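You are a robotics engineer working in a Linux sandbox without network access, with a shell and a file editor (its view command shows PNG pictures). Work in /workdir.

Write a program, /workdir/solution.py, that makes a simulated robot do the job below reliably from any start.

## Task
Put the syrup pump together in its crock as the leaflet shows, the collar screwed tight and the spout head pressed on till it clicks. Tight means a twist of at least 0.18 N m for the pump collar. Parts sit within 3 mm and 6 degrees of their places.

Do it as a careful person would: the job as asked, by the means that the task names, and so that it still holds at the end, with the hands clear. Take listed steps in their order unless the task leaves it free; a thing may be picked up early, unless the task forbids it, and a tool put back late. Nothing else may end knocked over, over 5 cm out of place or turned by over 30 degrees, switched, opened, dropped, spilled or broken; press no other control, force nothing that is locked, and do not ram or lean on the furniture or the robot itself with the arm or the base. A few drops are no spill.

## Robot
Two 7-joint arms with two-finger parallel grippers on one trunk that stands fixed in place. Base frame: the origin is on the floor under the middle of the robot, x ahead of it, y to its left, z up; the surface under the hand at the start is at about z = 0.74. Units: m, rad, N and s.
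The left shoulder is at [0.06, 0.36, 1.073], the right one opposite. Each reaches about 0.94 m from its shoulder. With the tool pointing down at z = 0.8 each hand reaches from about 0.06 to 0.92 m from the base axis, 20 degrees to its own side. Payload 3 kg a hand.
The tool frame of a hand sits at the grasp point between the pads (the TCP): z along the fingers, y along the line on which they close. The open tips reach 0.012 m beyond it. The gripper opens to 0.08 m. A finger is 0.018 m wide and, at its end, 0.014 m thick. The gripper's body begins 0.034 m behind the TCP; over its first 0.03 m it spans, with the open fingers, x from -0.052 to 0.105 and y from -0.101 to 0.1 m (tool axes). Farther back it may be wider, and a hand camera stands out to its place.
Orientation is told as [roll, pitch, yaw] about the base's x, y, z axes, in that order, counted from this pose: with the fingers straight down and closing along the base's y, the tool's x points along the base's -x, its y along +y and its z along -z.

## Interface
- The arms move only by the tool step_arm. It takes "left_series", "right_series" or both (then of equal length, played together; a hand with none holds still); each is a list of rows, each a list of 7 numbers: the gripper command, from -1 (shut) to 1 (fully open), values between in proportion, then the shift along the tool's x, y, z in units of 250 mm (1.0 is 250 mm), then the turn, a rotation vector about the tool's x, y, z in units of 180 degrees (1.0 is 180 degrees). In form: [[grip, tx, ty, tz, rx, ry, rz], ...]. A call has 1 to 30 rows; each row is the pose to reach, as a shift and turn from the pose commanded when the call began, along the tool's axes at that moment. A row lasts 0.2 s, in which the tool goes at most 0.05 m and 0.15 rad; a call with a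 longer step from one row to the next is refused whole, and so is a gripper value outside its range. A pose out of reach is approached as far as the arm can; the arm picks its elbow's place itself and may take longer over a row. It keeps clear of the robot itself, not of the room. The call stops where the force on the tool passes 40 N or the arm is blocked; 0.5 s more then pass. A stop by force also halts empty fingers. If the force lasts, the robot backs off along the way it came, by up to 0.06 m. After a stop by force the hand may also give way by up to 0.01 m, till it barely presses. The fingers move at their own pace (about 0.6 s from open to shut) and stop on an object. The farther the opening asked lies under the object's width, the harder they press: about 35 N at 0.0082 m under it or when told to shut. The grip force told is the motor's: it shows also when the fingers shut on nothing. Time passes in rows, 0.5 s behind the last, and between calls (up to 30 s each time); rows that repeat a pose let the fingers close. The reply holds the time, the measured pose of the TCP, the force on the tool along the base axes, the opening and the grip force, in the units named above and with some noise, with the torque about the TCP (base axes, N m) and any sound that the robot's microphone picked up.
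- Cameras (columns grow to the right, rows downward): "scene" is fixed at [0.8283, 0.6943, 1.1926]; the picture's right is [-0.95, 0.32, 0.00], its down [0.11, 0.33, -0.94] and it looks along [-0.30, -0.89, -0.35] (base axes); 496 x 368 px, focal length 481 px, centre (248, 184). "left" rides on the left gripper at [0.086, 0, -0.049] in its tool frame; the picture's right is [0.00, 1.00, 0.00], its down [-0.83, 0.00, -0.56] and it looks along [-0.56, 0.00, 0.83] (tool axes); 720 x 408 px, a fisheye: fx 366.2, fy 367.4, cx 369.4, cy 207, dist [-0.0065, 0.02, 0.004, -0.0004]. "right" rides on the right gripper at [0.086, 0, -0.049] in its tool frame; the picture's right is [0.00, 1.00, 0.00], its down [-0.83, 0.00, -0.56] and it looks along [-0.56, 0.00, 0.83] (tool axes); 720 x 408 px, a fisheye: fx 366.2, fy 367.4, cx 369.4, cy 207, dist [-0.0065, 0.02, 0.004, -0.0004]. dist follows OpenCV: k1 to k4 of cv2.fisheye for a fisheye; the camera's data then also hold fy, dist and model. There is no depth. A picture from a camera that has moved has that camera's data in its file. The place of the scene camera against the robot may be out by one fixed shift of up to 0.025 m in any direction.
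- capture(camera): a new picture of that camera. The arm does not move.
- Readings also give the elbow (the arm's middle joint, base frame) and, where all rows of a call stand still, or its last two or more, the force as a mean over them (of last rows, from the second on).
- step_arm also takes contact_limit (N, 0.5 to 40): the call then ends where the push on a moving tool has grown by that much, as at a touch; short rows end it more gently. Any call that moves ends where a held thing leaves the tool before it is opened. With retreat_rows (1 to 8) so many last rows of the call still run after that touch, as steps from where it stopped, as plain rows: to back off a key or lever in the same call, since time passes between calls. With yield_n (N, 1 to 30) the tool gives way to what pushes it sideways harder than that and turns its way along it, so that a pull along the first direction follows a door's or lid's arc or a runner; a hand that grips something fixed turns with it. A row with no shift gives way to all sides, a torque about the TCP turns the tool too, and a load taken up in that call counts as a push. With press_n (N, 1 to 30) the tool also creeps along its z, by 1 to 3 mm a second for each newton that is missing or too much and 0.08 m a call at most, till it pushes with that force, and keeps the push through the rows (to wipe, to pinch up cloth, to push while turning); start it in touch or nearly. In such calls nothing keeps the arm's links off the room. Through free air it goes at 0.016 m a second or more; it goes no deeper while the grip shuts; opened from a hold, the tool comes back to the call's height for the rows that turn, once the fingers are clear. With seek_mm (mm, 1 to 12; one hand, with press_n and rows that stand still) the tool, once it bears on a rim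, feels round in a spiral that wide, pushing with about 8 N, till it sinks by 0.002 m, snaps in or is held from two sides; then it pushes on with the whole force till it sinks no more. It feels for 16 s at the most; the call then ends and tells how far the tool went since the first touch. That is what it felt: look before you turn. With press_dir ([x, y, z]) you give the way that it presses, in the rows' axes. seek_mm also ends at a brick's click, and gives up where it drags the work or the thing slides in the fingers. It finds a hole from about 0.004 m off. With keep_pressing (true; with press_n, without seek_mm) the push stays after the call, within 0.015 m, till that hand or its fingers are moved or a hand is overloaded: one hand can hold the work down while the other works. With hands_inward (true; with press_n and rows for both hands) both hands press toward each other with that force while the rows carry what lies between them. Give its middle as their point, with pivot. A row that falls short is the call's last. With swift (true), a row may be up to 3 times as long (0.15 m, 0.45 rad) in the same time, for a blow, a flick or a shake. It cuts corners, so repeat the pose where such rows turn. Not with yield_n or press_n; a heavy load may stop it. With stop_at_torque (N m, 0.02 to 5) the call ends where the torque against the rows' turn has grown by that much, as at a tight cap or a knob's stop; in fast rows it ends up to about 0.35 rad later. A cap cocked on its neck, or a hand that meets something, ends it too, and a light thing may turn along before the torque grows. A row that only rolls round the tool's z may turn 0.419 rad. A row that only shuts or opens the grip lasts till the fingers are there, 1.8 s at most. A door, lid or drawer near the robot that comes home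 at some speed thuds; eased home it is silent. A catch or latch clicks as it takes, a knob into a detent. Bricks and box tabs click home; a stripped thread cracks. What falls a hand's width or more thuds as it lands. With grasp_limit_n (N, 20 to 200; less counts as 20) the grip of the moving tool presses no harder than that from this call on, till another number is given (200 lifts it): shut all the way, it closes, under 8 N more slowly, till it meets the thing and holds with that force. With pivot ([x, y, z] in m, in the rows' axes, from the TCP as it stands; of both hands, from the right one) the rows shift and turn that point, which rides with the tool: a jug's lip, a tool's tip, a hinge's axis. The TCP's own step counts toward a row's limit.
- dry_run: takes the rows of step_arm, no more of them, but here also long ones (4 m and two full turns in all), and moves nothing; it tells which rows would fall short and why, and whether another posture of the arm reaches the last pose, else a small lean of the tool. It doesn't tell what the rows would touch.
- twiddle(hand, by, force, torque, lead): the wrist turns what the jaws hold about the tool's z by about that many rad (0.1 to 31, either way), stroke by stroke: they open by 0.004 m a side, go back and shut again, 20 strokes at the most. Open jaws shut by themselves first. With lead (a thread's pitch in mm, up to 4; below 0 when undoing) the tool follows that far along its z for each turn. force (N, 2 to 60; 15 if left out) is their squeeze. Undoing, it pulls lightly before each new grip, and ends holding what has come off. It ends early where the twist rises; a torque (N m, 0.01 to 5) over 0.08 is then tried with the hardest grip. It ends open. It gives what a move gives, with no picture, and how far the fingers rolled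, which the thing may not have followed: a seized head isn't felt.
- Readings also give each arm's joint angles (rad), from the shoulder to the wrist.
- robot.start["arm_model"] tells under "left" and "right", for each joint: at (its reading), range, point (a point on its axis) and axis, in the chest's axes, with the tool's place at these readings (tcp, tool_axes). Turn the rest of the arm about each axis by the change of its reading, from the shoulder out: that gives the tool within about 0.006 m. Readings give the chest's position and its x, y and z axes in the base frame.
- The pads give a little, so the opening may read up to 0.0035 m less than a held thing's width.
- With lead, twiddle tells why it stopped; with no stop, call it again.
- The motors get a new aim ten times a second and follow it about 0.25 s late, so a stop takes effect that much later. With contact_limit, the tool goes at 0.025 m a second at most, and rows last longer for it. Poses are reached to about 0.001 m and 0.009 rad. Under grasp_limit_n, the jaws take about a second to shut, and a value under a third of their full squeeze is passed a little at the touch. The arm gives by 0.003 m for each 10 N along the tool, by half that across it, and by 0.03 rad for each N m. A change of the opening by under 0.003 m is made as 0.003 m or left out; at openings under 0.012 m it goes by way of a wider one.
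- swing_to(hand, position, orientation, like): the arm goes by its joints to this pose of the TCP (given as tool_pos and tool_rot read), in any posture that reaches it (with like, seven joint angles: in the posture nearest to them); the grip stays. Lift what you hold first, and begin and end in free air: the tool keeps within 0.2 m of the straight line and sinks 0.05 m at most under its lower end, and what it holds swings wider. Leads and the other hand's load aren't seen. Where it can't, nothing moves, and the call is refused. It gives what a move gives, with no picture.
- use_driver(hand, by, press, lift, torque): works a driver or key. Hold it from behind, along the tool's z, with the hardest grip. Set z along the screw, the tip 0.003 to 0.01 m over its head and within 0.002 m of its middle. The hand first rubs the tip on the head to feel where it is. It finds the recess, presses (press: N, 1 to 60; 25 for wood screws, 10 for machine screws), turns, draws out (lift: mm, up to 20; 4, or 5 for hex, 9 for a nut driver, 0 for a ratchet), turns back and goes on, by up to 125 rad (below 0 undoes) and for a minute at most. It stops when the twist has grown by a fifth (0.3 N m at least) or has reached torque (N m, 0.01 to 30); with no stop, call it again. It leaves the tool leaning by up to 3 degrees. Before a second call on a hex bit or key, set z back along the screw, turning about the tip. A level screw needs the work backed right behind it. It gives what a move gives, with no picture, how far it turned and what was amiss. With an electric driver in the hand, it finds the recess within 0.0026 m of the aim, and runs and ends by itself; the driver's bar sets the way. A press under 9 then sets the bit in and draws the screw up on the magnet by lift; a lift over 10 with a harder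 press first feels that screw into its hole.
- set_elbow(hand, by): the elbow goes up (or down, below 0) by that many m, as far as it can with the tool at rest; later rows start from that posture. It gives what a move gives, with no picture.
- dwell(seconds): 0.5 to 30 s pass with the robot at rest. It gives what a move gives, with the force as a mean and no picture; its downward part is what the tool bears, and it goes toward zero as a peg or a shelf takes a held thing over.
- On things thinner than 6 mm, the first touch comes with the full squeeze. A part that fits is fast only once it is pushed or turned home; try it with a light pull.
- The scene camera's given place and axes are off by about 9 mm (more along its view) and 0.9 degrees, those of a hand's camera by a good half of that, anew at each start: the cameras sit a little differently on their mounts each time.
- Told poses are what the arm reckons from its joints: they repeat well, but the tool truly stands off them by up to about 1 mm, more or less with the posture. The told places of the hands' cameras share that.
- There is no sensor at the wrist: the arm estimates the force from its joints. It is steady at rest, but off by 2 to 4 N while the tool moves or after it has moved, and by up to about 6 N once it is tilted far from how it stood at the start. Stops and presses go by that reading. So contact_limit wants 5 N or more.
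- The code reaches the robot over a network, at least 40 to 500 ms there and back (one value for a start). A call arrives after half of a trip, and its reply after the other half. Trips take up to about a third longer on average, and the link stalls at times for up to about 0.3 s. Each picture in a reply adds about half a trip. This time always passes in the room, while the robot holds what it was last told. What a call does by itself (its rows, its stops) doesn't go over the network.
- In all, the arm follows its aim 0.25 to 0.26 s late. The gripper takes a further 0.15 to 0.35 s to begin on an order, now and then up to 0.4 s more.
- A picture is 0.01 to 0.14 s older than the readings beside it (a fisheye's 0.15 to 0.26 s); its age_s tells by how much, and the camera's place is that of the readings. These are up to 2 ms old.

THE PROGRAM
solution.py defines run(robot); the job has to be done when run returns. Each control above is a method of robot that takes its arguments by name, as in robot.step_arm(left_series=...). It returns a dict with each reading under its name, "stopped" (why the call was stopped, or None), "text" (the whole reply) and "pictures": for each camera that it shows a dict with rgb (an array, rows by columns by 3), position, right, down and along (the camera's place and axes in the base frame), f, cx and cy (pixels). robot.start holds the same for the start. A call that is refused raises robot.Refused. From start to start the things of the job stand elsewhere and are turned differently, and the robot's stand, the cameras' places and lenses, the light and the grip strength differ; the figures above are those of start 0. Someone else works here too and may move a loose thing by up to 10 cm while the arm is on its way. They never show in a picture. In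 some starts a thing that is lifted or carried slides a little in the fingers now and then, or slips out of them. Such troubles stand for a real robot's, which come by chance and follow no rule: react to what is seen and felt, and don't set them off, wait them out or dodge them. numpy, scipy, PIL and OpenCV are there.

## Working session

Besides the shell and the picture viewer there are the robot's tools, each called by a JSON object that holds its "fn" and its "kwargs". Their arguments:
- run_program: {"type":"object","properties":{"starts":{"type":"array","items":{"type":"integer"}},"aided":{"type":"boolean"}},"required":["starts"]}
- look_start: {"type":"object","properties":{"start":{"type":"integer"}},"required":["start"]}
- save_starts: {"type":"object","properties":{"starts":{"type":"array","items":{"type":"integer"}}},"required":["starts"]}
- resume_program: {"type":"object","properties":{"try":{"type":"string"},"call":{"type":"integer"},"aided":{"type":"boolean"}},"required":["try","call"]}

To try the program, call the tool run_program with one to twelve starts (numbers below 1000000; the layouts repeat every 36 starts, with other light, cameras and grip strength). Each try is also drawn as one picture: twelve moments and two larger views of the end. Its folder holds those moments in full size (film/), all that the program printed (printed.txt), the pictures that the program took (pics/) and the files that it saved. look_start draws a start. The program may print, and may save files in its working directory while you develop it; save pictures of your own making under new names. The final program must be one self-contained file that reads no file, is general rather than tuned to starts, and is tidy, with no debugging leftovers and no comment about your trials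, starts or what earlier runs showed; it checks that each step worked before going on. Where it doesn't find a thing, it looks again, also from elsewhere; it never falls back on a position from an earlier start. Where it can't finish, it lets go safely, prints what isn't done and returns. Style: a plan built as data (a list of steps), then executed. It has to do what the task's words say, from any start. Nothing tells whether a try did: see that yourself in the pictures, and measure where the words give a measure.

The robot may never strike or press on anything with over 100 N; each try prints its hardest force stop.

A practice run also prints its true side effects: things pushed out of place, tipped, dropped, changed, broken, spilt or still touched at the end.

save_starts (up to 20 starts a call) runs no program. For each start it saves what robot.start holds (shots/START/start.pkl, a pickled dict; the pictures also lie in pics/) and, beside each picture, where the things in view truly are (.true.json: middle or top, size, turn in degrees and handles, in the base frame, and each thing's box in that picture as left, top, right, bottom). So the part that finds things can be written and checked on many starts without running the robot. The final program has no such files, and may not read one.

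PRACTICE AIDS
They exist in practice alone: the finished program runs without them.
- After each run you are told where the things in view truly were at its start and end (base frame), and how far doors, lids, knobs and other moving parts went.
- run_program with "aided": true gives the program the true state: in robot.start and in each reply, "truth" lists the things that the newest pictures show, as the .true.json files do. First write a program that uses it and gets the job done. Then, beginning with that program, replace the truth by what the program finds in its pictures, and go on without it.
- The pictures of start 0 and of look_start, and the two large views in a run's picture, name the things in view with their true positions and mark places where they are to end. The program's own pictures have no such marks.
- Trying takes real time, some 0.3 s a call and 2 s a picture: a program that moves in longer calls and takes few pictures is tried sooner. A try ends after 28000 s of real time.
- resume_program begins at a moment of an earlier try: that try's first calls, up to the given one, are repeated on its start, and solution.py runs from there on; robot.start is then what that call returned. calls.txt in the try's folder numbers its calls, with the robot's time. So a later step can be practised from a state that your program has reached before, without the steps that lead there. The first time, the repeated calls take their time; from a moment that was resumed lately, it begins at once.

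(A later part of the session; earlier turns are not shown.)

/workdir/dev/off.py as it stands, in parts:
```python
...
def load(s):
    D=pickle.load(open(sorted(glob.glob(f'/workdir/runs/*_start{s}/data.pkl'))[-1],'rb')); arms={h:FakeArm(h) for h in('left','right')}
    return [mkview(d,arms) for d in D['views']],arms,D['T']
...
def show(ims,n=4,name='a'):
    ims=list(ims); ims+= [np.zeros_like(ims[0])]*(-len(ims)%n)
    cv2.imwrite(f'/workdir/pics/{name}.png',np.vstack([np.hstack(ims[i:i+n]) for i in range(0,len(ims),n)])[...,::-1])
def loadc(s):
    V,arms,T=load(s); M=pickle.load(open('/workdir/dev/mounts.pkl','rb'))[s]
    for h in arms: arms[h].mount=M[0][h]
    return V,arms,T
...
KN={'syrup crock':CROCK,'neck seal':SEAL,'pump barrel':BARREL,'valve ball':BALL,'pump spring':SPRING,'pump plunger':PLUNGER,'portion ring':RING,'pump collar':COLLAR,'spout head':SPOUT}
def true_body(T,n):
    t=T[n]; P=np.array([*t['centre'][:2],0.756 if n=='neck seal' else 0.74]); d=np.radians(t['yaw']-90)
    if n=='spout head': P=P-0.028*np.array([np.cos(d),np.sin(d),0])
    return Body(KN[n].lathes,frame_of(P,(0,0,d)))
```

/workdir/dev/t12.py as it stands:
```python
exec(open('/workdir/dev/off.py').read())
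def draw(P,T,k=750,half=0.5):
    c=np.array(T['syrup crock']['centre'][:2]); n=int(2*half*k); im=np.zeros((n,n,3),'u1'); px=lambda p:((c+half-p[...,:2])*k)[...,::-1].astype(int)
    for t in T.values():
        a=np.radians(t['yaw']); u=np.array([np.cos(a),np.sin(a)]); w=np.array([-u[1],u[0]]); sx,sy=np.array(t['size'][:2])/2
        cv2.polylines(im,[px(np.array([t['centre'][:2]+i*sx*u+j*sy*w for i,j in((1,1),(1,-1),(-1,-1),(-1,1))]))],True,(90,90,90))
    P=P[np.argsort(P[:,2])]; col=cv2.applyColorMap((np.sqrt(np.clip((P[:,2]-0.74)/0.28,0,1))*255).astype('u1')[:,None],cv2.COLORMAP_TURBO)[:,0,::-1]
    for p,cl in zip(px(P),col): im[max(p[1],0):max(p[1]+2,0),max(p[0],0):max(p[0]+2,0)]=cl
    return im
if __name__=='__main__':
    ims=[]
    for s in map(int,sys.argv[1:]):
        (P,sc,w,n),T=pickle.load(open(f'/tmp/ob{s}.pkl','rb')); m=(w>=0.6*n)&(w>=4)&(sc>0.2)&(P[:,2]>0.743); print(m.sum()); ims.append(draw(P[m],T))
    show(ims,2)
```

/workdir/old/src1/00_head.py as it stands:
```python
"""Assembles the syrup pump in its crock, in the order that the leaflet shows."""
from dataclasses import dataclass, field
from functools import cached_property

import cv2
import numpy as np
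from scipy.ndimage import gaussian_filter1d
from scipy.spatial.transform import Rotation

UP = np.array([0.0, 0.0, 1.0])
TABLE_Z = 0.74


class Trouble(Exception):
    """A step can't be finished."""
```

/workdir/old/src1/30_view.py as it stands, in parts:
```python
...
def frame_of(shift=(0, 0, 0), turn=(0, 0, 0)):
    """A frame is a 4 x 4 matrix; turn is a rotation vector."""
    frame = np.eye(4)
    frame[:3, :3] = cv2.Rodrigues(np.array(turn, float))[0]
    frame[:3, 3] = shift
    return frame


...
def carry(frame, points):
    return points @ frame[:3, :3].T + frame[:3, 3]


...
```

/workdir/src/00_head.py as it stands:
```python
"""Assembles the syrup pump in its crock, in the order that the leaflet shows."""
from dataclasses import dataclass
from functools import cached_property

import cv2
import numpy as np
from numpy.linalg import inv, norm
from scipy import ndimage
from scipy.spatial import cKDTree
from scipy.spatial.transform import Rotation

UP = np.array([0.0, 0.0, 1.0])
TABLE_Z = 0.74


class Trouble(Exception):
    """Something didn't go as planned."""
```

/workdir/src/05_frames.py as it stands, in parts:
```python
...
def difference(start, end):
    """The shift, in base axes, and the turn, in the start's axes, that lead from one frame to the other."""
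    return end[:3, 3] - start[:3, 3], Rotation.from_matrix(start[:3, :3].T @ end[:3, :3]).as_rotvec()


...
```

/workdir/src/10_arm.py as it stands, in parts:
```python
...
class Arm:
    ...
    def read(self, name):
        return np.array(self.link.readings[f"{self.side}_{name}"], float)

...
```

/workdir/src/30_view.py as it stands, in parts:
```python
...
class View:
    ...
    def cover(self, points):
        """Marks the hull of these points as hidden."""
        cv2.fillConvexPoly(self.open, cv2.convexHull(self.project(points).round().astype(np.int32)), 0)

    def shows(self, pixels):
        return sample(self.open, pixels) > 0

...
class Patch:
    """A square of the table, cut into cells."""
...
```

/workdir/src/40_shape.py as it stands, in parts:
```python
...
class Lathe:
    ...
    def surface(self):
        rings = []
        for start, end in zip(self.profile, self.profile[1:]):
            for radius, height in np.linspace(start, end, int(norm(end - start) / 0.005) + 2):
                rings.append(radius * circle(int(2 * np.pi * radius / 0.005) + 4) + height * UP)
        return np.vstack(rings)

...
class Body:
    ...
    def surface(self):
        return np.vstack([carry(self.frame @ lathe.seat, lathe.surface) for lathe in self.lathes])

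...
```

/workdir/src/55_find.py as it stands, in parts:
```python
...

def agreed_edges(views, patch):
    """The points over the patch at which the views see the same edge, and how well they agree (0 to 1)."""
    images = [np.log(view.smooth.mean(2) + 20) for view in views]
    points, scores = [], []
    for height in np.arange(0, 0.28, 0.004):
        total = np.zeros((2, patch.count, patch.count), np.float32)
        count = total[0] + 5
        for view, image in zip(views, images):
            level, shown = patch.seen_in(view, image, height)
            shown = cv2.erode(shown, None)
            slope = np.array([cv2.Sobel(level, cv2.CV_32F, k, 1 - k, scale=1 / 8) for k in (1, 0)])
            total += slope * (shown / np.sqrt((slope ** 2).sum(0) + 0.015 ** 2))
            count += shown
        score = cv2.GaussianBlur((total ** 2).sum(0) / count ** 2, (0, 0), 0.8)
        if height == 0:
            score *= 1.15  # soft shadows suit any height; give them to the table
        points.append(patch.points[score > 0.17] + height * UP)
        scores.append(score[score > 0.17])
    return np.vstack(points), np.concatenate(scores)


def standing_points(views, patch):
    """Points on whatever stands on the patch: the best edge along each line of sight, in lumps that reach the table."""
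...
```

```bash
cd /workdir && python3 - <<'P'
p='src/55_find.py'; s=open(p).read()
a=s.index('def agreed_edges'); open(p,'w').write(s[:a].rstrip()+'\n')
open('src/57_room.py','w').write('# ---------------------------------------------------------------- what else is on the table\n\n\n'+s[a:]+'''

def box(back, front, half, height):
    """Points on the rim of a box's top, and all over that top."""
    along, across = np.meshgrid(np.linspace(back, front, int((front - back) / 0.004)), np.linspace(-half, half, int(half / 0.002)))
    top = np.dstack([along, across, np.full_like(along, height)])
    return np.vstack([top[0, ::2], top[-1, ::2], top[::2, 0], top[::2, -1]]), top.reshape(-1, 3)


# The stands that the parts dry on, as boxes. The block's origin is under its high end, the rest's under the seal's post.
BLOCK = (box(-0.03, 0.03, 0.03, 0.05), box(0.03, 0.14, 0.03, 0.018))
REST = (box(-0.092, -0.032, 0.025, 0.015), box(-0.032, 0.028, 0.025, 0.005))


def locate_stand(stand, points, origins):
    """The frame, at one of these origins, in which the stand's rims lie best on the points; None if they don't."""
    cell = np.array([0.002, 0.002, 0.004])
    corner = np.append(origins.min(0)[:2] - 0.16, TABLE_Z) - cell / 2
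    shape = np.append((np.ptp(origins, axis=0)[:2] + 0.32) // cell[:2], 16).astype(int)
    volume = np.histogramdd((points - corner) / cell, shape, [(0, count) for count in shape])[0]
    volume = np.tanh(3 * ndimage.gaussian_filter(volume, (1, 1, 0.5)))
    rims = np.vstack([rim for rim, _ in stand])

    def best(feet, yaws, order):
        ratings = np.array([ndimage.map_coordinates(volume, ((feet[:, None] + carry(frame_of(turn=yaw * UP), rims) - corner) / cell - 0.5).T,
                                                    order=order).mean(0) for yaw in yaws])
        turn, place = np.unravel_index(ratings.argmax(), ratings.shape)
        return feet[place], yaws[turn], ratings.max()

    foot, yaw, _ = best(origins, np.arange(0, 2 * np.pi, 0.06), 0)
    foot, yaw, rating = best(Patch(foot, 0.004, 0.0007).points.reshape(-1, 3), yaw + np.linspace(-0.08, 0.08, 17), 1)
    return frame_of(foot, yaw * UP), rating
''')
p='src/30_view.py'; s=open(p).read()
s=s.replace('''    def shows(self''','''    def without(self, bodies):
        """The same view with these bodies hidden."""
        rest = copy(self)
        rest.open = self.open.copy()
        for body in bodies:
            rest.cover(body.surface())
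        rest.open = cv2.erode(rest.open, None, iterations=2)
        return rest

    def shows(self''')
open(p,'w').write(s)
p='src/00_head.py'; s=open(p).read().replace('from dataclasses','from copy import copy\nfrom dataclasses'); open(p,'w').write(s)
P
cat > dev/t20.py <<'E'
exec(open('/workdir/dev/t12.py').read().split("if __name__")[0])
ims=[]
for s in map(int,sys.argv[2:]):
    V,arms,T=loadc(s); B={k:true_body(T,n) for n,k in KN.items()}; patch=Patch(B[CROCK].foot,0.48,0.0025); P=standing_points([v.without(B.values()) for v in V[:26]],patch); t0=time.time(); out=[]
    hi=P[np.abs(P[:,2]-0.79)<0.003]; O=Patch(B[CROCK].foot,0.48,0.004).points.reshape(-1,3); O=O[cKDTree(hi[:,:2]).query(O[:,:2],distance_upper_bound=0.03)[0]<0.022]; keep=np.ones(len(P),bool); S=[b.surface() for b in B.values()]
    for n,st,org,off in(('drying block',BLOCK,O,-0.055),('valve rest',REST,(B[SEAL].foot-0.016*UP)[None],0.032)):
        f,r=locate_stand(st,P,org); S.append(carry(f,np.vstack([t for _,t in st])))
        if n in T:
            t=T[n]; tf=frame_of([*t['centre'][:2],0.74],np.radians(t['yaw'])*UP)@frame_of([off,0,0]); d=difference(tf,f); out.append(f'{n} {r:.2f} {(d[0]@tf[:3,:3]*1e3).round(1)[:2]} {np.degrees(d[1][2]):.1f}')
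        else: out.append(f'{n} {r:.2f} {f[:2,3]}')
    print(s,*out,f'{time.time()-t0:.1f}s',len(O),sep=' | '); P=P[cKDTree(np.vstack(S)[:,:2]).query(P[:,:2])[0]>0.018]; ims.append(draw(P,T,k=480,half=0.42))
pickle.dump(ims,open('/tmp/ims'+sys.argv[1],'wb'))
E
python3 dev/t20.py 0 24 5 2 6 8 12 13 18 > /tmp/a0 & python3 dev/t20.py 1 22 7 32 34 21 29 11; wait; cat /tmp/a0; python3 - <<'P'
exec(open('/workdir/dev/off.py').read())
show(pickle.load(open('/tmp/ims0','rb'))+pickle.load(open('/tmp/ims1','rb')),4)
P
```

```text
22 | drying block 0.40 [ 0.1 -0. ] -0.4 | valve rest 0.32 [-0.2  1.6] 3.0 | 1.0s | 2452
7 | drying block 0.34 [ 2.4 -1. ] -0.7 | valve rest 0.34 [0.9 0.8] 0.5 | 1.2s | 2565
32 | drying block 0.39 [ 0.2 -1.6] 0.5 | valve rest 0.37 [-1.8 -3.2] -2.1 | 0.9s | 1864
34 | drying block 0.40 [ 0.8 -0.4] 0.3 | valve rest 0.37 [-0.3 -0.4] -1.2 | 0.9s | 2217
21 | drying block 0.31 [1.6 1.7] -1.3 | valve rest 0.37 [ 1.1 -1.4] -1.9 | 0.9s | 2264
29 | drying block 0.37 [2.3 1.1] 0.4 | valve rest 0.27 [-0.6 -1.6] -1.0 | 0.9s | 2268
11 | drying block 0.39 [1.7 1.9] -0.1 | valve rest 0.40 [-0.7 -1.6] -1.1 | 1.1s | 2226
24 | drying block 0.34 [ 0.9 -1.1] 0.7 | valve rest 0.35 [-1.6 -2.1] -0.9 | 1.2s | 2484
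5 | drying block 0.34 [ 1.8 -1.2] 0.2 | valve rest 0.32 [-0.1  3.5] 3.1 | 1.1s | 2454
2 | drying block 0.42 [-0.3 -0.4] 0.2 | valve rest 0.35 [-0.9 -0.4] -0.2 | 1.0s | 2342
6 | drying block 0.37 [-0.   0.6] -0.4 | valve rest 0.32 [-1.3  0.7] -0.4 | 1.2s | 2549
8 | drying block 0.36 [1.2 0.8] 0.2 | valve rest 0.30 [ 0.3 -2.7] -1.9 | 0.8s | 2186
12 | drying block 0.40 [0.7 1.3] 0.2 | valve rest 0.25 [-1.5  1.1] 0.5 | 1.0s | 2154
13 | drying block 0.36 [-0.6  0. ] 0.2 | valve rest 0.23 [-0.5 -1. ] 0.3 | 0.9s | 2243
18 | drying block 0.42 [1.2 1.8] -0.4 | valve rest 0.23 [-0.4  0.3] -1.6 | 1.0s | 2378
```

View /workdir/pics/a.png

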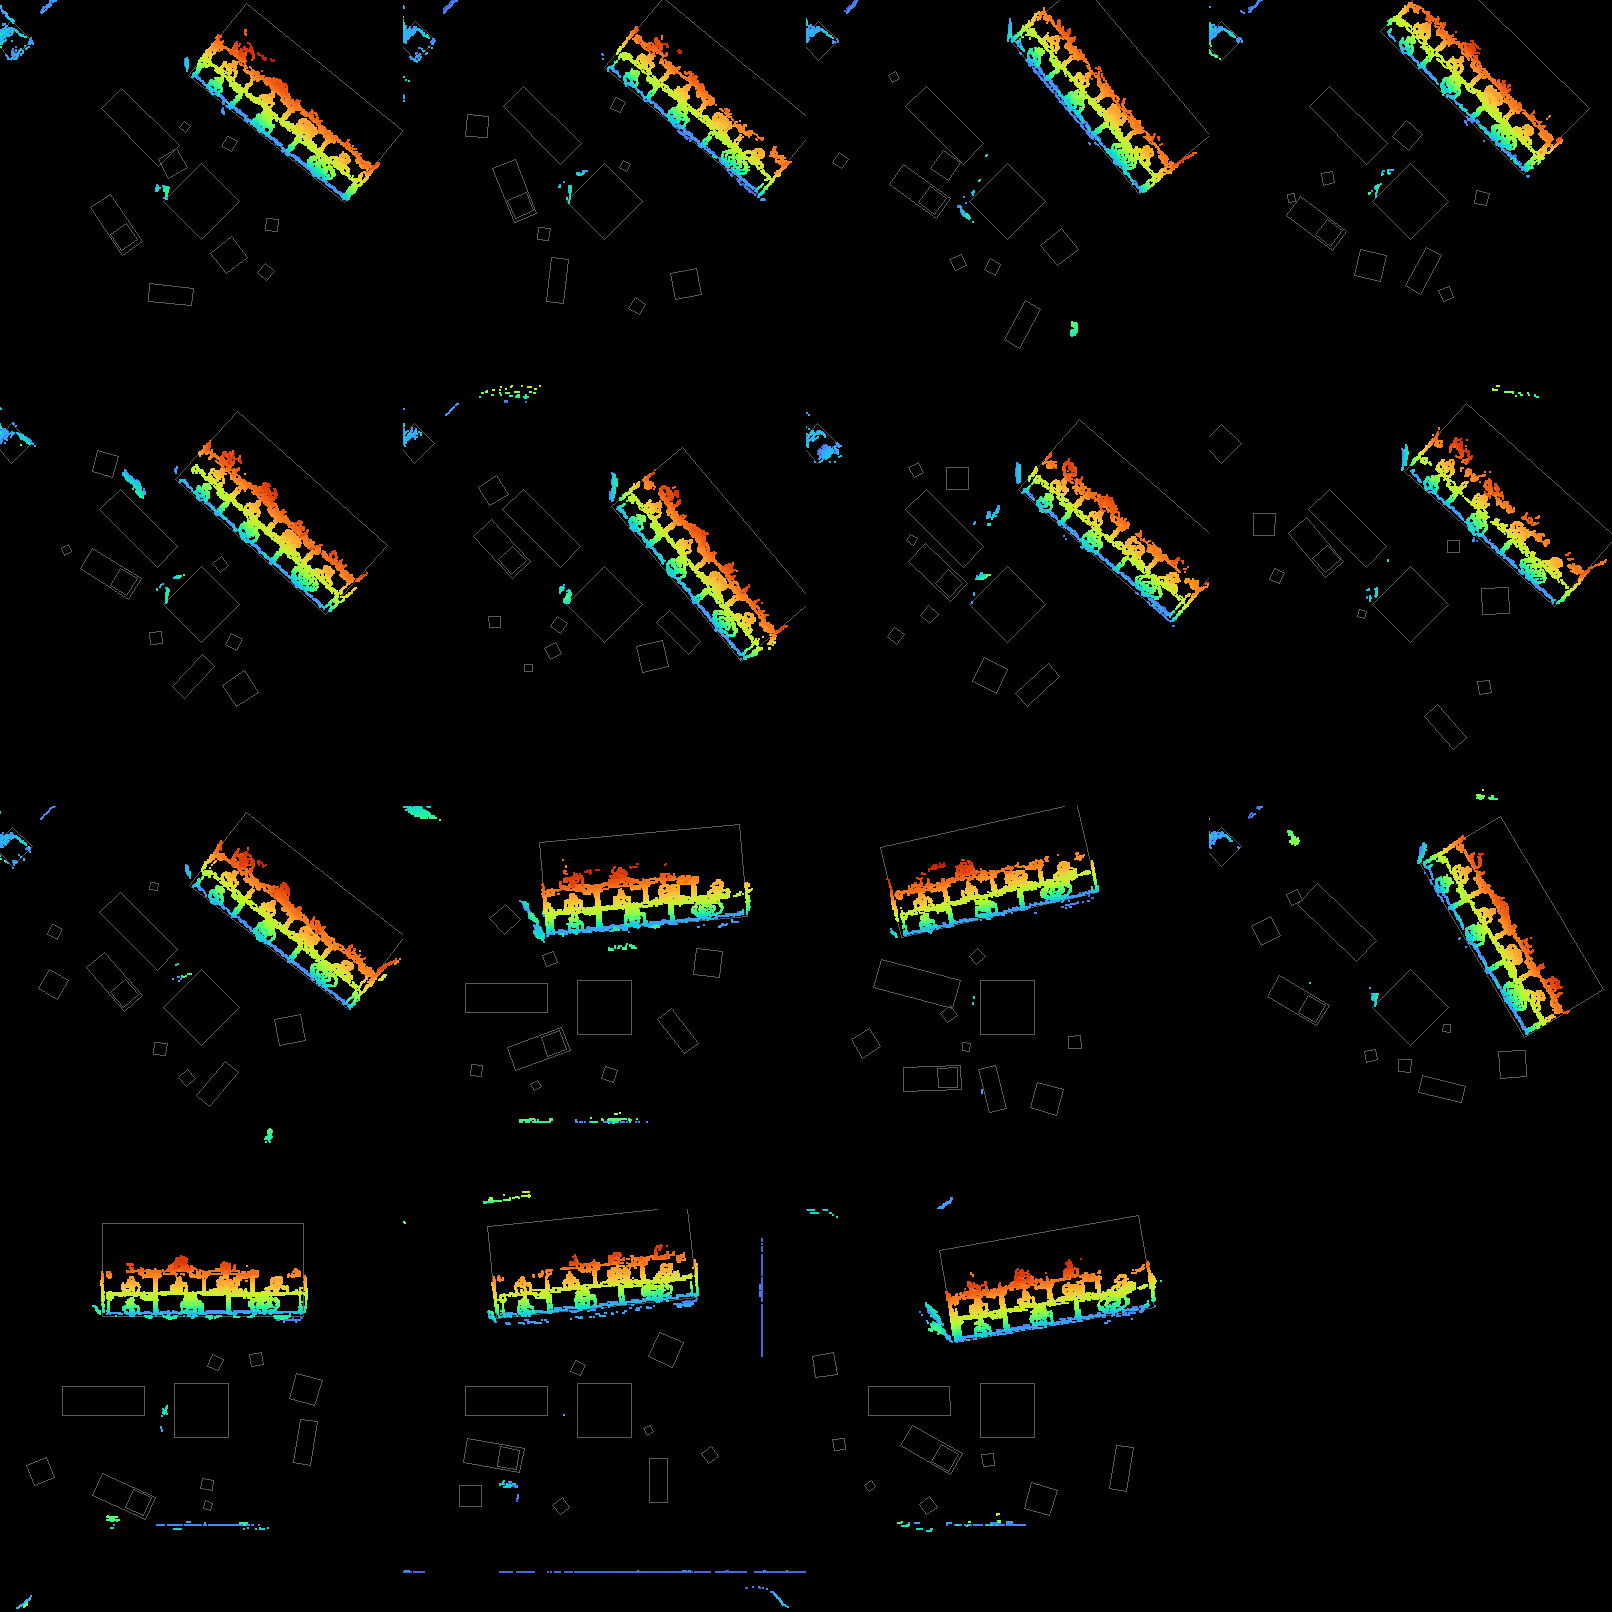

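```bash
cd /workdir && for f in take e2 e3 e4 e5 e6 e7; do echo "#### $f"; cat dev/$f.py; done | cut -c1-260
```

```text
#### take
def take(A,name,z,width,force=200,pitches=(0,),sides=('left',),xy=None,yaws=None):
    P=np.array([*(A.T[name]['centre'][:2] if xy is None else xy),z])
    a,g=A.choose(name,P,width,pitches,sides=sides,yaws=yaws)
    a.jaws(width,1); A.over(a,shifted(g,[0,0,0.06]),1.0); A.cap(a,name[-4:]+'_0',name); a.go(shifted(g,[0,0,0.01]),step=0.02); a.bring(np.zeros(3),P)
    a.jaws(0,4,grasp_limit_n=force); A.say(a,'shut'); 
    a.go(shifted(a.aim,[0,0,0.02]),step=0.01); A.cap(a,name[-4:]+'_1',name)
    return a,g
#### e2
def take(A,name,z,width,force=200,pitches=(0,),sides=('left',),xy=None,yaws=None):
    P=np.array([*(A.T[name]['centre'][:2] if xy is None else xy),z])
    a,g=A.choose(name,P,width,pitches,sides=sides,yaws=yaws)
    a.jaws(width,1); A.over(a,shifted(g,[0,0,0.06]),1.0); A.cap(a,name[-4:]+'_0',name); a.go(shifted(g,[0,0,0.01]),step=0.02); a.bring(np.zeros(3),P)
    a.jaws(0,4,grasp_limit_n=force); A.say(a,'shut'); 
    a.go(shifted(a.aim,[0,0,0.02]),step=0.01); A.cap(a,name[-4:]+'_1',name)
    return a,g
def run(robot):
    A=Aid(robot)
    a=A.arms['left']; a.grip=0.25; a.go(shifted(a.aim,[0,0,0.15])); A.cap(a,'x')
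    A.T.update({t['name']:t for t in TRUE})
    C=np.array([0.636,0,0.878]); w=A.arms['right']
    A.watch(w,C+[0,0,0.03],0.26,np.pi/2,0.15); A.cap(w,'w0','neck')
    yaw=nominal_yaw(a.shoulder,C)
    a,g=take(A,'pump barrel',0.8555,0.07)
    A.over(a,pose_of(C+[0,0,0.13],0,yaw),1.02); a.bring(np.array([0,0,0.11]),C+[0,0,0.012]); A.cap(a,'b2','barrel')
    a.go(shifted(a.aim,[0,0,-0.06]),step=0.005,contact_limit=6); A.say(a,'in'); A.cap(a,'b3','barrel')
    a.bring(np.array([0,0,0.03]),a.locate([0,0,0.03])*[0,0,1]+C*[1,1,0])
    a.go(shifted(a.aim,[0,0,-0.06]),step=0.005,contact_limit=6); A.say(a,'in'); A.cap(a,'b4','barrel')
    a.jaws(0.065); a.go(shifted(a.aim,[0,0,0.03])); A.cap(a,'b5','barrel','neck'); A.cap(w,'w1')
    a,g=take(A,'valve ball',0.7535,0.04)
    A.over(a,pose_of(C+[0,0,0.025],0,yaw),1.0); a.bring(np.zeros(3),C+[0,0,0.021]); a.jaws(0.03); A.say(a,'ball'); A.cap(a,'c2','ball')
    a,g=take(A,'pump spring',0.79,0.05,pitches=(0,-0.1,-0.2))
    A.over(a,pose_of(C+[0,0,0.07],g[4],yaw),1.0); a.bring(axes_of(g).T@[0,0,-0.05],C+[0,0,0.012]); A.cap(a,'d2','spring')
    a.go(shifted(a.aim,[0,0,-0.04]),step=0.005,contact_limit=6); A.say(a,'in'); a.jaws(0.04);A.say(a,'spring'); A.cap(a,'d3','spring','ball')
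    a,g=take(A,'pump plunger',0.806,0.04)
    A.over(a,pose_of(C+[0,0,0.085],0,yaw),1.0); a.bring(np.array([0,0,0.066]),C+[0,0,0.012]); A.cap(a,'e2','plunger')
    a.go(shifted(a.aim,[0,0,-0.03]),step=0.003,contact_limit=6); A.say(a,'in'); A.cap(a,'e3','plunger','spring')
    for i in range(4):
        a.go(shifted(a.aim,[0,0,-0.006]),step=0.003,contact_limit=8); A.say(a,'in')
    A.cap(a,'e4','plunger','spring')
    a.jaws(0.04); a.go(shifted(a.aim,[0,0,0.05])); A.cap(a,'e5','plunger','spring','ball'); A.cap(w,'w2')
#### e3
def run(robot):
    A=Aid(robot)
    A.T.update({t['name']:t for t in TRUE if t['name'] in('pump collar','syrup crock','spout head','portion ring')})
    w=A.arms['left']; A.park(w)
    C=np.array([0.636,0,0.878])
    r=A.arms['right']; r.go(shifted(r.aim,[0,-0.1,0.1]))
    A.watch(w,C+[0,0,0.03],0.26,-np.pi/2,0.15)
    a,g=take(A,'pump collar',0.7695,0.078,sides=('right',))
    yaw=nominal_yaw(a.shoulder,C)
    A.over(a,pose_of(C+[0,0,0.09],0,yaw),1.02); a.bring(np.array([0,0,0.02]),C+[0,0,0.045]); A.cap(a,'f2','collar')
    a.go(shifted(a.aim,[0,0,-0.05]),step=0.003,contact_limit=6); A.say(a,'in'); A.cap(a,'f3','collar','plunger'); A.cap(w,'w1')
    for i in range(5):
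        r=A.link.call('twiddle',hand='right',by=3.0,force=30,torque=0.25,lead=3); A.say(a,'tw'); A.cap(a,f'g{i}','collar','crock'); A.cap(w,f'w2{i}')
        if i==0: print(r['text'], r.keys())
#### e4
def run(robot):
    A=Aid(robot)
    A.T.update({t['name']:t for t in TRUE if t['name'] in('syrup crock','spout head','portion ring')})
    w=A.arms['left']; a=A.arms['right']
    C=np.array([0.636,0,0.878])
    for i in range(4):
        r=A.link.call('twiddle',hand='right',by=3.0,force=30,torque=0.25,lead=3); A.say(a,'tw'); A.cap(a,f'g{i}','collar','crock','plunger')
        if r['fingers rolled']<2.9: print([l for l in r['text'].split('\n') if not l.startswith(('left','right'))],r['stopped']); break
    A.cap(w,'w1')
    a.aim=a.pose(); a.grip=0.8
    for i in range(2):
        a.jaws(0,4,grasp_limit_n=200); A.link.call('dwell',seconds=0.5); A.say(a,'grip')
        for k in range(5):
            st=a.go(a.aim+[0,0,0,0,0,-0.015]); A.link.call('dwell',seconds=0.5); A.say(a,f'turn {a.pose()[5]:.3f} {a.aim[5]:.3f}')
        A.cap(a,f'h{i}','collar','crock'); a.jaws(0.07); A.say(a,'open')
        break
#### e5
def run(robot):
    A=Aid(robot)
    w=A.arms['left']; a=A.arms['right']
    a.aim=a.pose(); a.grip=0.7
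    def M(tag): 
        L=A.link.readings; print(tag,'yaw %.3f'%a.pose()[5],'F',L['right_wrist_force'],'M',L['right_moment'],L['stopped'],[l for l in L['text'].split('\n') if 'ound' in l or 'heard' in l])
    for tq in (0.05,0.1,0.2,0.3):
        y=a.aim.copy()
        a.go(y+[0,0,0,0,0,0.1],turn=0.02); M('back')
        a.go(y,turn=0.01,stop_at_torque=tq); M(f'fwd {tq}')
        a.go(y)
    a.jaws(0,4,grasp_limit_n=200); A.link.call('dwell',seconds=1); M('grip')
    y=a.aim.copy()
    a.go(shifted(y,[0,0,0.006]),step=0.002); A.link.call('dwell',seconds=2); M('lift'); A.cap(a,'l','crock')
    a.go(y,step=0.002); A.link.call('dwell',seconds=2); M('down')
    a.follow([a.aim]*10,press_n=25); M('press')
    for k,tq in enumerate((0.3,0.45,0.6,0.8,1.0,1.3)):
        st=a.go(a.aim+[0,0,0,0,0,-0.3],turn=0.015,press_n=25,stop_at_torque=tq); M(f'turn {tq}')
        A.cap(a,f'h{k}','collar','crock')
    a.go(shifted(a.aim,[0,0,0.001])); a.jaws(0.07); A.say(a,'open'); A.cap(w,'w')
#### e6
def run(robot):
    A=Aid(robot)
    A.T.update({t['name']:t for t in TRUE if t['name'] in('spout head','portion ring','syrup crock')})
    w=A.arms['left']; a=A.arms['right']
    a.aim=a.pose(); a.grip=0.7
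    a.go(shifted(a.aim,[0,0,0.12]))
    C=np.array([0.635,0.0015,0.929])
    a,g=take(A,'portion ring',0.7545,0.05,sides=('right',))
    yaw=nominal_yaw(a.shoulder,C)
    A.over(a,pose_of(C+[0,0,0.04],0,yaw),1.02); a.bring(np.array([0,0,0.0145]),C+[0,0,0.008]); A.cap(a,'r2','ring','plunger'); A.cap(w,'w0')
    a.go(shifted(a.aim,[0,0,-0.055]),step=0.003,contact_limit=6); A.say(a,'in'); A.cap(a,'r3','ring','plunger'); A.cap(w,'w1')
    a.go(shifted(a.aim,[0,0,0.001])); a.jaws(0.05); a.go(shifted(a.aim,[0,0,0.08])); A.cap(a,'r4','ring'); A.cap(w,'w2')
    t=A.T['spout head']; d=np.radians(t['yaw']-90); H=np.array(t['centre'])-0.028*np.array([np.cos(d),np.sin(d),0])
    print(H,d)
    for k,(az,el) in enumerate([(d+np.pi/2+2*np.pi*0,0.5),(d+np.pi,0.9),(d+np.pi/2,1.3)]):
        A.watch(a,H,0.2,wrap(az),el); A.cap(a,f's{k}')
#### e7
def run(robot):
    A=Aid(robot)
    A.T.update({t['name']:t for t in TRUE if t['name'] in('spout head','syrup crock')})
    w=A.arms['left']; a=A.arms['right']
    a.aim=a.pose(); a.grip=0.7
    C=np.array([0.6345,0.0018,0.929])
    t=A.T['spout head']; d=np.radians(t['yaw']-90); H=np.array(t['centre'])-0.028*np.array([np.cos(d),np.sin(d),0])
    a,g=take(A,'spout head',0.7625,0.06,sides=('right',),xy=H[:2],yaws=[d+np.pi])
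    yaw=np.radians(-146-90+180)
    A.over(a,pose_of(C+[0,0,0.05],0,yaw),1.02); a.bring(np.array([0,0,0.0225]),C+[0,0,0.008]); A.cap(a,'r2','spout','plunger'); A.cap(w,'w0')
    a.go(shifted(a.aim,[0,0,-0.04]),step=0.002,contact_limit=6); A.say(a,'in'); A.cap(a,'r3','spout','plunger'); A.cap(w,'w1')
    for k,f in enumerate((10,15,20,25,30)):
        a.follow([a.aim]*10,press_n=f); A.say(a,f'press {f}'); A.cap(w,f'w2{k}','spout','plunger')
        if 'click' in A.link.readings['text']: print(A.link.readings['text'][-300:], [k for k in A.link.readings if not k.startswith(('left','right'))]); break
    a.go(shifted(a.aim,[0,0,0.001])); a.jaws(0.06); a.go(shifted(a.aim,[0,0,0.08])); A.cap(a,'r4','spout','plunger','crock'); A.cap(w,'w3')
```

```bash
cd /workdir; wc -l src/*; cat src/00_head.py src/05_frames.py src/10_arm.py
```

```text
   18 src/00_head.py
   47 src/05_frames.py
  163 src/10_arm.py
   54 src/20_space.py
   97 src/30_view.py
  185 src/40_shape.py
   58 src/50_parts.py
   72 src/55_find.py
   74 src/57_room.py
   26 src/60_plan.py
   68 src/65_grasp.py
  862 total
"""Assembles the syrup pump in its crock, in the order that the leaflet shows."""
from copy import copy
from dataclasses import dataclass
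from functools import cached_property

import cv2
import numpy as np
from numpy.linalg import inv, norm
from scipy import ndimage
from scipy.spatial import cKDTree
from scipy.spatial.transform import Rotation

UP = np.array([0.0, 0.0, 1.0])
TABLE_Z = 0.74


class Trouble(Exception):
    """Something didn't go as planned."""
# ---------------------------------------------------------------- frames


def frame_of(shift=(0, 0, 0), turn=(0, 0, 0)):
    """A frame is a 4 x 4 matrix; turn is a rotation vector."""
    frame = np.eye(4)
    frame[:3, :3] = cv2.Rodrigues(np.array(turn, float))[0]
    frame[:3, 3] = shift
    return frame


def frame_with(origin, axes):
    return frame_of(origin, Rotation.from_matrix(np.transpose(axes)).as_rotvec())


def hand_frame(point, yaw=0.0, pitch=0.0, roll=0.0):
    """The tool frame at a point. Without angles the fingers point down and the camera is on the near side."""
    return frame_with(point, Rotation.from_euler("xyz", [roll, pitch, yaw]).apply(np.diag([-1.0, 1.0, -1.0])))


def raised(frame, by):
    return frame_of(by * UP) @ frame


def carry(frame, points):
    return points @ frame[:3, :3].T + frame[:3, 3]


def difference(start, end):
    """The shift, in base axes, and the turn, in the start's axes, that lead from one frame to the other."""
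    return end[:3, 3] - start[:3, 3], Rotation.from_matrix(start[:3, :3].T @ end[:3, :3]).as_rotvec()


def unit(vectors):
    return vectors / (norm(vectors, axis=-1, keepdims=True) + 1e-12)


def wrap(angle):
    return (angle + np.pi) % (2 * np.pi) - np.pi


def bearing(vector):
    return np.arctan2(vector[1], vector[0])


def ramp(values, zero, one):
    return np.clip((values - zero) / (one - zero), 0, 1)
# ---------------------------------------------------------------- arms

TRAVEL_Z = 1.10
STRAIGHT_ELBOW = 0.45
EASY_POSTURE = (0.0, 0.3, 0.0, 1.6, 0.0, 1.3, 0.0)
TOUCH = 6.0


class Chain:
    """An arm's joints. The third is kept at zero, which keeps the elbow up."""

    def __init__(self, model, chest):
        self.at = np.array(model["at"])
        self.low, self.high = np.array(model["range"]).T
        self.low[3] = STRAIGHT_ELBOW
        self.points = carry(chest, np.array(model["point"]))
        self.axes = unit(np.array(model["axis"])) @ chest[:3, :3].T
        self.tool = chest @ frame_with(model["tcp"], model["tool_axes"])

    def place(self, angles):
        """For each row of angles: the joints' points, their axes, and the tool frame."""
        moved, joint = np.tile(np.eye(4), (2, len(angles), 1, 1))
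        points, axes = [], []
        for point, axis, turns in zip(self.points, self.axes, (angles - self.at).T):
            points.append(moved[:, :3, :3] @ point + moved[:, :3, 3])
            axes.append(moved[:, :3, :3] @ axis)
            joint[:, :3, :3] = Rotation.from_rotvec(turns[:, None] * axis).as_matrix()
            joint[:, :3, 3] = point - joint[:, :3, :3] @ point
            moved = moved @ joint
        return np.stack(points, 1), np.stack(axes, 1), moved @ self.tool

    def solve(self, frames, like=EASY_POSTURE):
        """For each tool frame: the joint angles, and how far the tightest of them is from its end (-1 if out of reach)."""
        angles = np.broadcast_to(like, (len(frames), 7)) * [1, 1, 0, 1, 1, 1, 0]
        for _ in range(16):
            points, axes, tool = self.place(angles)
            miss = np.hstack([frames[:, :3, 3] - tool[:, :3, 3], 0.3 * (frames[:, :3, 2] - tool[:, :3, 2])])
            slopes = np.dstack([np.cross(axes, tool[:, None, :3, 3] - points), 0.3 * np.cross(axes, tool[:, None, :3, 2])])
            slopes[:, [2, 6]] = 0
            change = np.linalg.solve(slopes @ slopes.transpose(0, 2, 1) + 1e-4 * np.eye(7), slopes @ miss[..., None])[..., 0]
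            angles = np.clip(angles + 0.5 * change / np.maximum(np.abs(change).max(1, keepdims=True), 0.5), self.low, self.high)
        now, wanted = tool[:, :3, 0], frames[:, :3, 0]
        roll = np.arctan2((np.cross(now, wanted) * axes[:, 6]).sum(1), (now * wanted).sum(1))
        middle = (self.low[6] + self.high[6]) / 2
        angles[:, 6] = middle + wrap(roll - middle)
        slack = np.minimum(angles - self.low, self.high - angles).min(1)
        return angles, np.where(norm(miss, axis=1) < 0.001, slack, -1.0)


class Link:
    """Calls the robot and keeps its newest readings."""

    def __init__(self, robot):
        self.robot = robot
        self.readings = dict(robot.start)

    def call(self, control, **arguments):
        try:
            reply = getattr(self.robot, control)(**arguments)
        except self.robot.Refused as refusal:
            raise Trouble(f"{control} was refused: {refusal}") from refusal
        self.readings.update(reply)
        return reply


class Arm:
    """Moves one hand to tool frames given in the base frame."""

    def __init__(self, link, side):
        self.link, self.side = link, side
        chest = frame_with(link.readings["chest position"], link.readings["chest axes"])
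        self.chain = Chain(link.readings["arm_model"][side], chest)
        self.shoulder = self.chain.points[0]
        self.outward = np.sign(self.shoulder[1])
        self.grip = 1.0
        self.mount = np.eye(4)  # where the camera truly sits, from where it is told to

    def read(self, name):
        return np.array(self.link.readings[f"{self.side}_{name}"], float)

    @property
    def frame(self):
        return hand_frame(self.read("tool_pos"), *self.read("tool_rot")[::-1])

    @property
    def opening(self):
        return float(self.read("opening"))

    def play(self, steps, **options):
        """Plays shifts and turns along the tool's axes, one pair a row."""
        rows = [[self.grip, *map(float, np.divide(shift, 0.25)), *map(float, np.divide(turn, np.pi))] for shift, turn in steps]
        return self.link.call("step_arm", **{f"{self.side}_series": rows}, **options)

    def hold(self, rows=2, **options):
        return self.play([(np.zeros(3), np.zeros(3))] * rows, **options)

    def jaws(self, width, rows=2, **options):
        self.grip = float(np.clip(width / 0.04 - 1, -1, 1))
        return self.hold(rows, **options)

    def move(self, goal, step=0.035, **options):
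        """Goes straight toward the goal. Returns why it didn't get there, or None."""
        start = self.frame
        shift, turn = difference(start, goal)
        count = int(min(30, np.ceil(max(norm(shift) / step, norm(turn) / 0.12, 1))))
        shares = np.arange(1, count + 1) / count
        stopped = self.play([(share * shift @ start[:3, :3], share * turn) for share in shares], **options)["stopped"]
        shift, turn = difference(self.frame, goal)
        return stopped or ("it fell short" if norm(shift) > 0.008 or norm(turn) > 0.06 else None)

    def go(self, goal, **options):
        stopped = self.move(goal, **options)
        if stopped:
            raise Trouble(f"the {self.side} arm stopped: {stopped}")

    def creep(self, goal):
        """Goes to a goal nearby with care; friction in the joints makes the repeats necessary."""
        for _ in range(3):
            self.go(goal, step=0.01)
            if norm(difference(self.frame, goal)[0]) < 0.0003:
                break

    def feel(self, goal):
        """Goes toward the goal till something is in the way, and returns how far is left."""
        left = norm(difference(self.frame, goal)[0])
        for _ in range(6):
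            stopped = self.move(goal, step=0.005, contact_limit=TOUCH)
            before, left = left, norm(difference(self.frame, goal)[0])
            if not stopped or left > before - 0.001:
                break
        return left

    def nearest_in_reach(self, frame):
        """The frame, drawn toward the shoulder as far as it has to be, and the joint angles for it."""
        inward = unit((self.shoulder - frame[:3, 3]) * [1, 1, 0])
        frames = np.array([frame_of(by * inward) @ frame for by in np.arange(0, 0.4, 0.01)])
        angles, slack = self.chain.solve(frames)
        best = np.minimum(slack, 0.35).argmax()
        return frames[best], angles[best]

    def overhead(self, frame):
        return self.nearest_in_reach(raised(frame, max(TRAVEL_Z - frame[2, 3], 0)))

    def rise(self):
        if self.frame[2, 3] < TRAVEL_Z - 0.03:
            self.go(self.overhead(self.frame)[0])

    def travel(self, goal):
        """Rises, swings over the things on the table, and comes down to the goal."""
        self.rise()
        above, angles = self.overhead(goal)
        roll_pitch_yaw = Rotation.from_matrix(above[:3, :3] @ hand_frame(np.zeros(3))[:3, :3]).as_euler("xyz")
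        reply = self.link.call("swing_to", hand=self.side, position=above[:3, 3].tolist(),
                               orientation=roll_pitch_yaw.tolist(), like=angles.tolist())
        if reply["stopped"]:
            raise Trouble(f"the {self.side} arm stopped: {reply['stopped']}")
        if norm(difference(self.frame, goal)[0]) > 0.002:
            self.go(goal)

    def park(self):
        place = np.array([0.38, 0.5 * self.outward, TRAVEL_Z + 0.02])
        if norm(self.frame[:3, 3] - place) > 0.03:
            self.travel(hand_frame(place))
```

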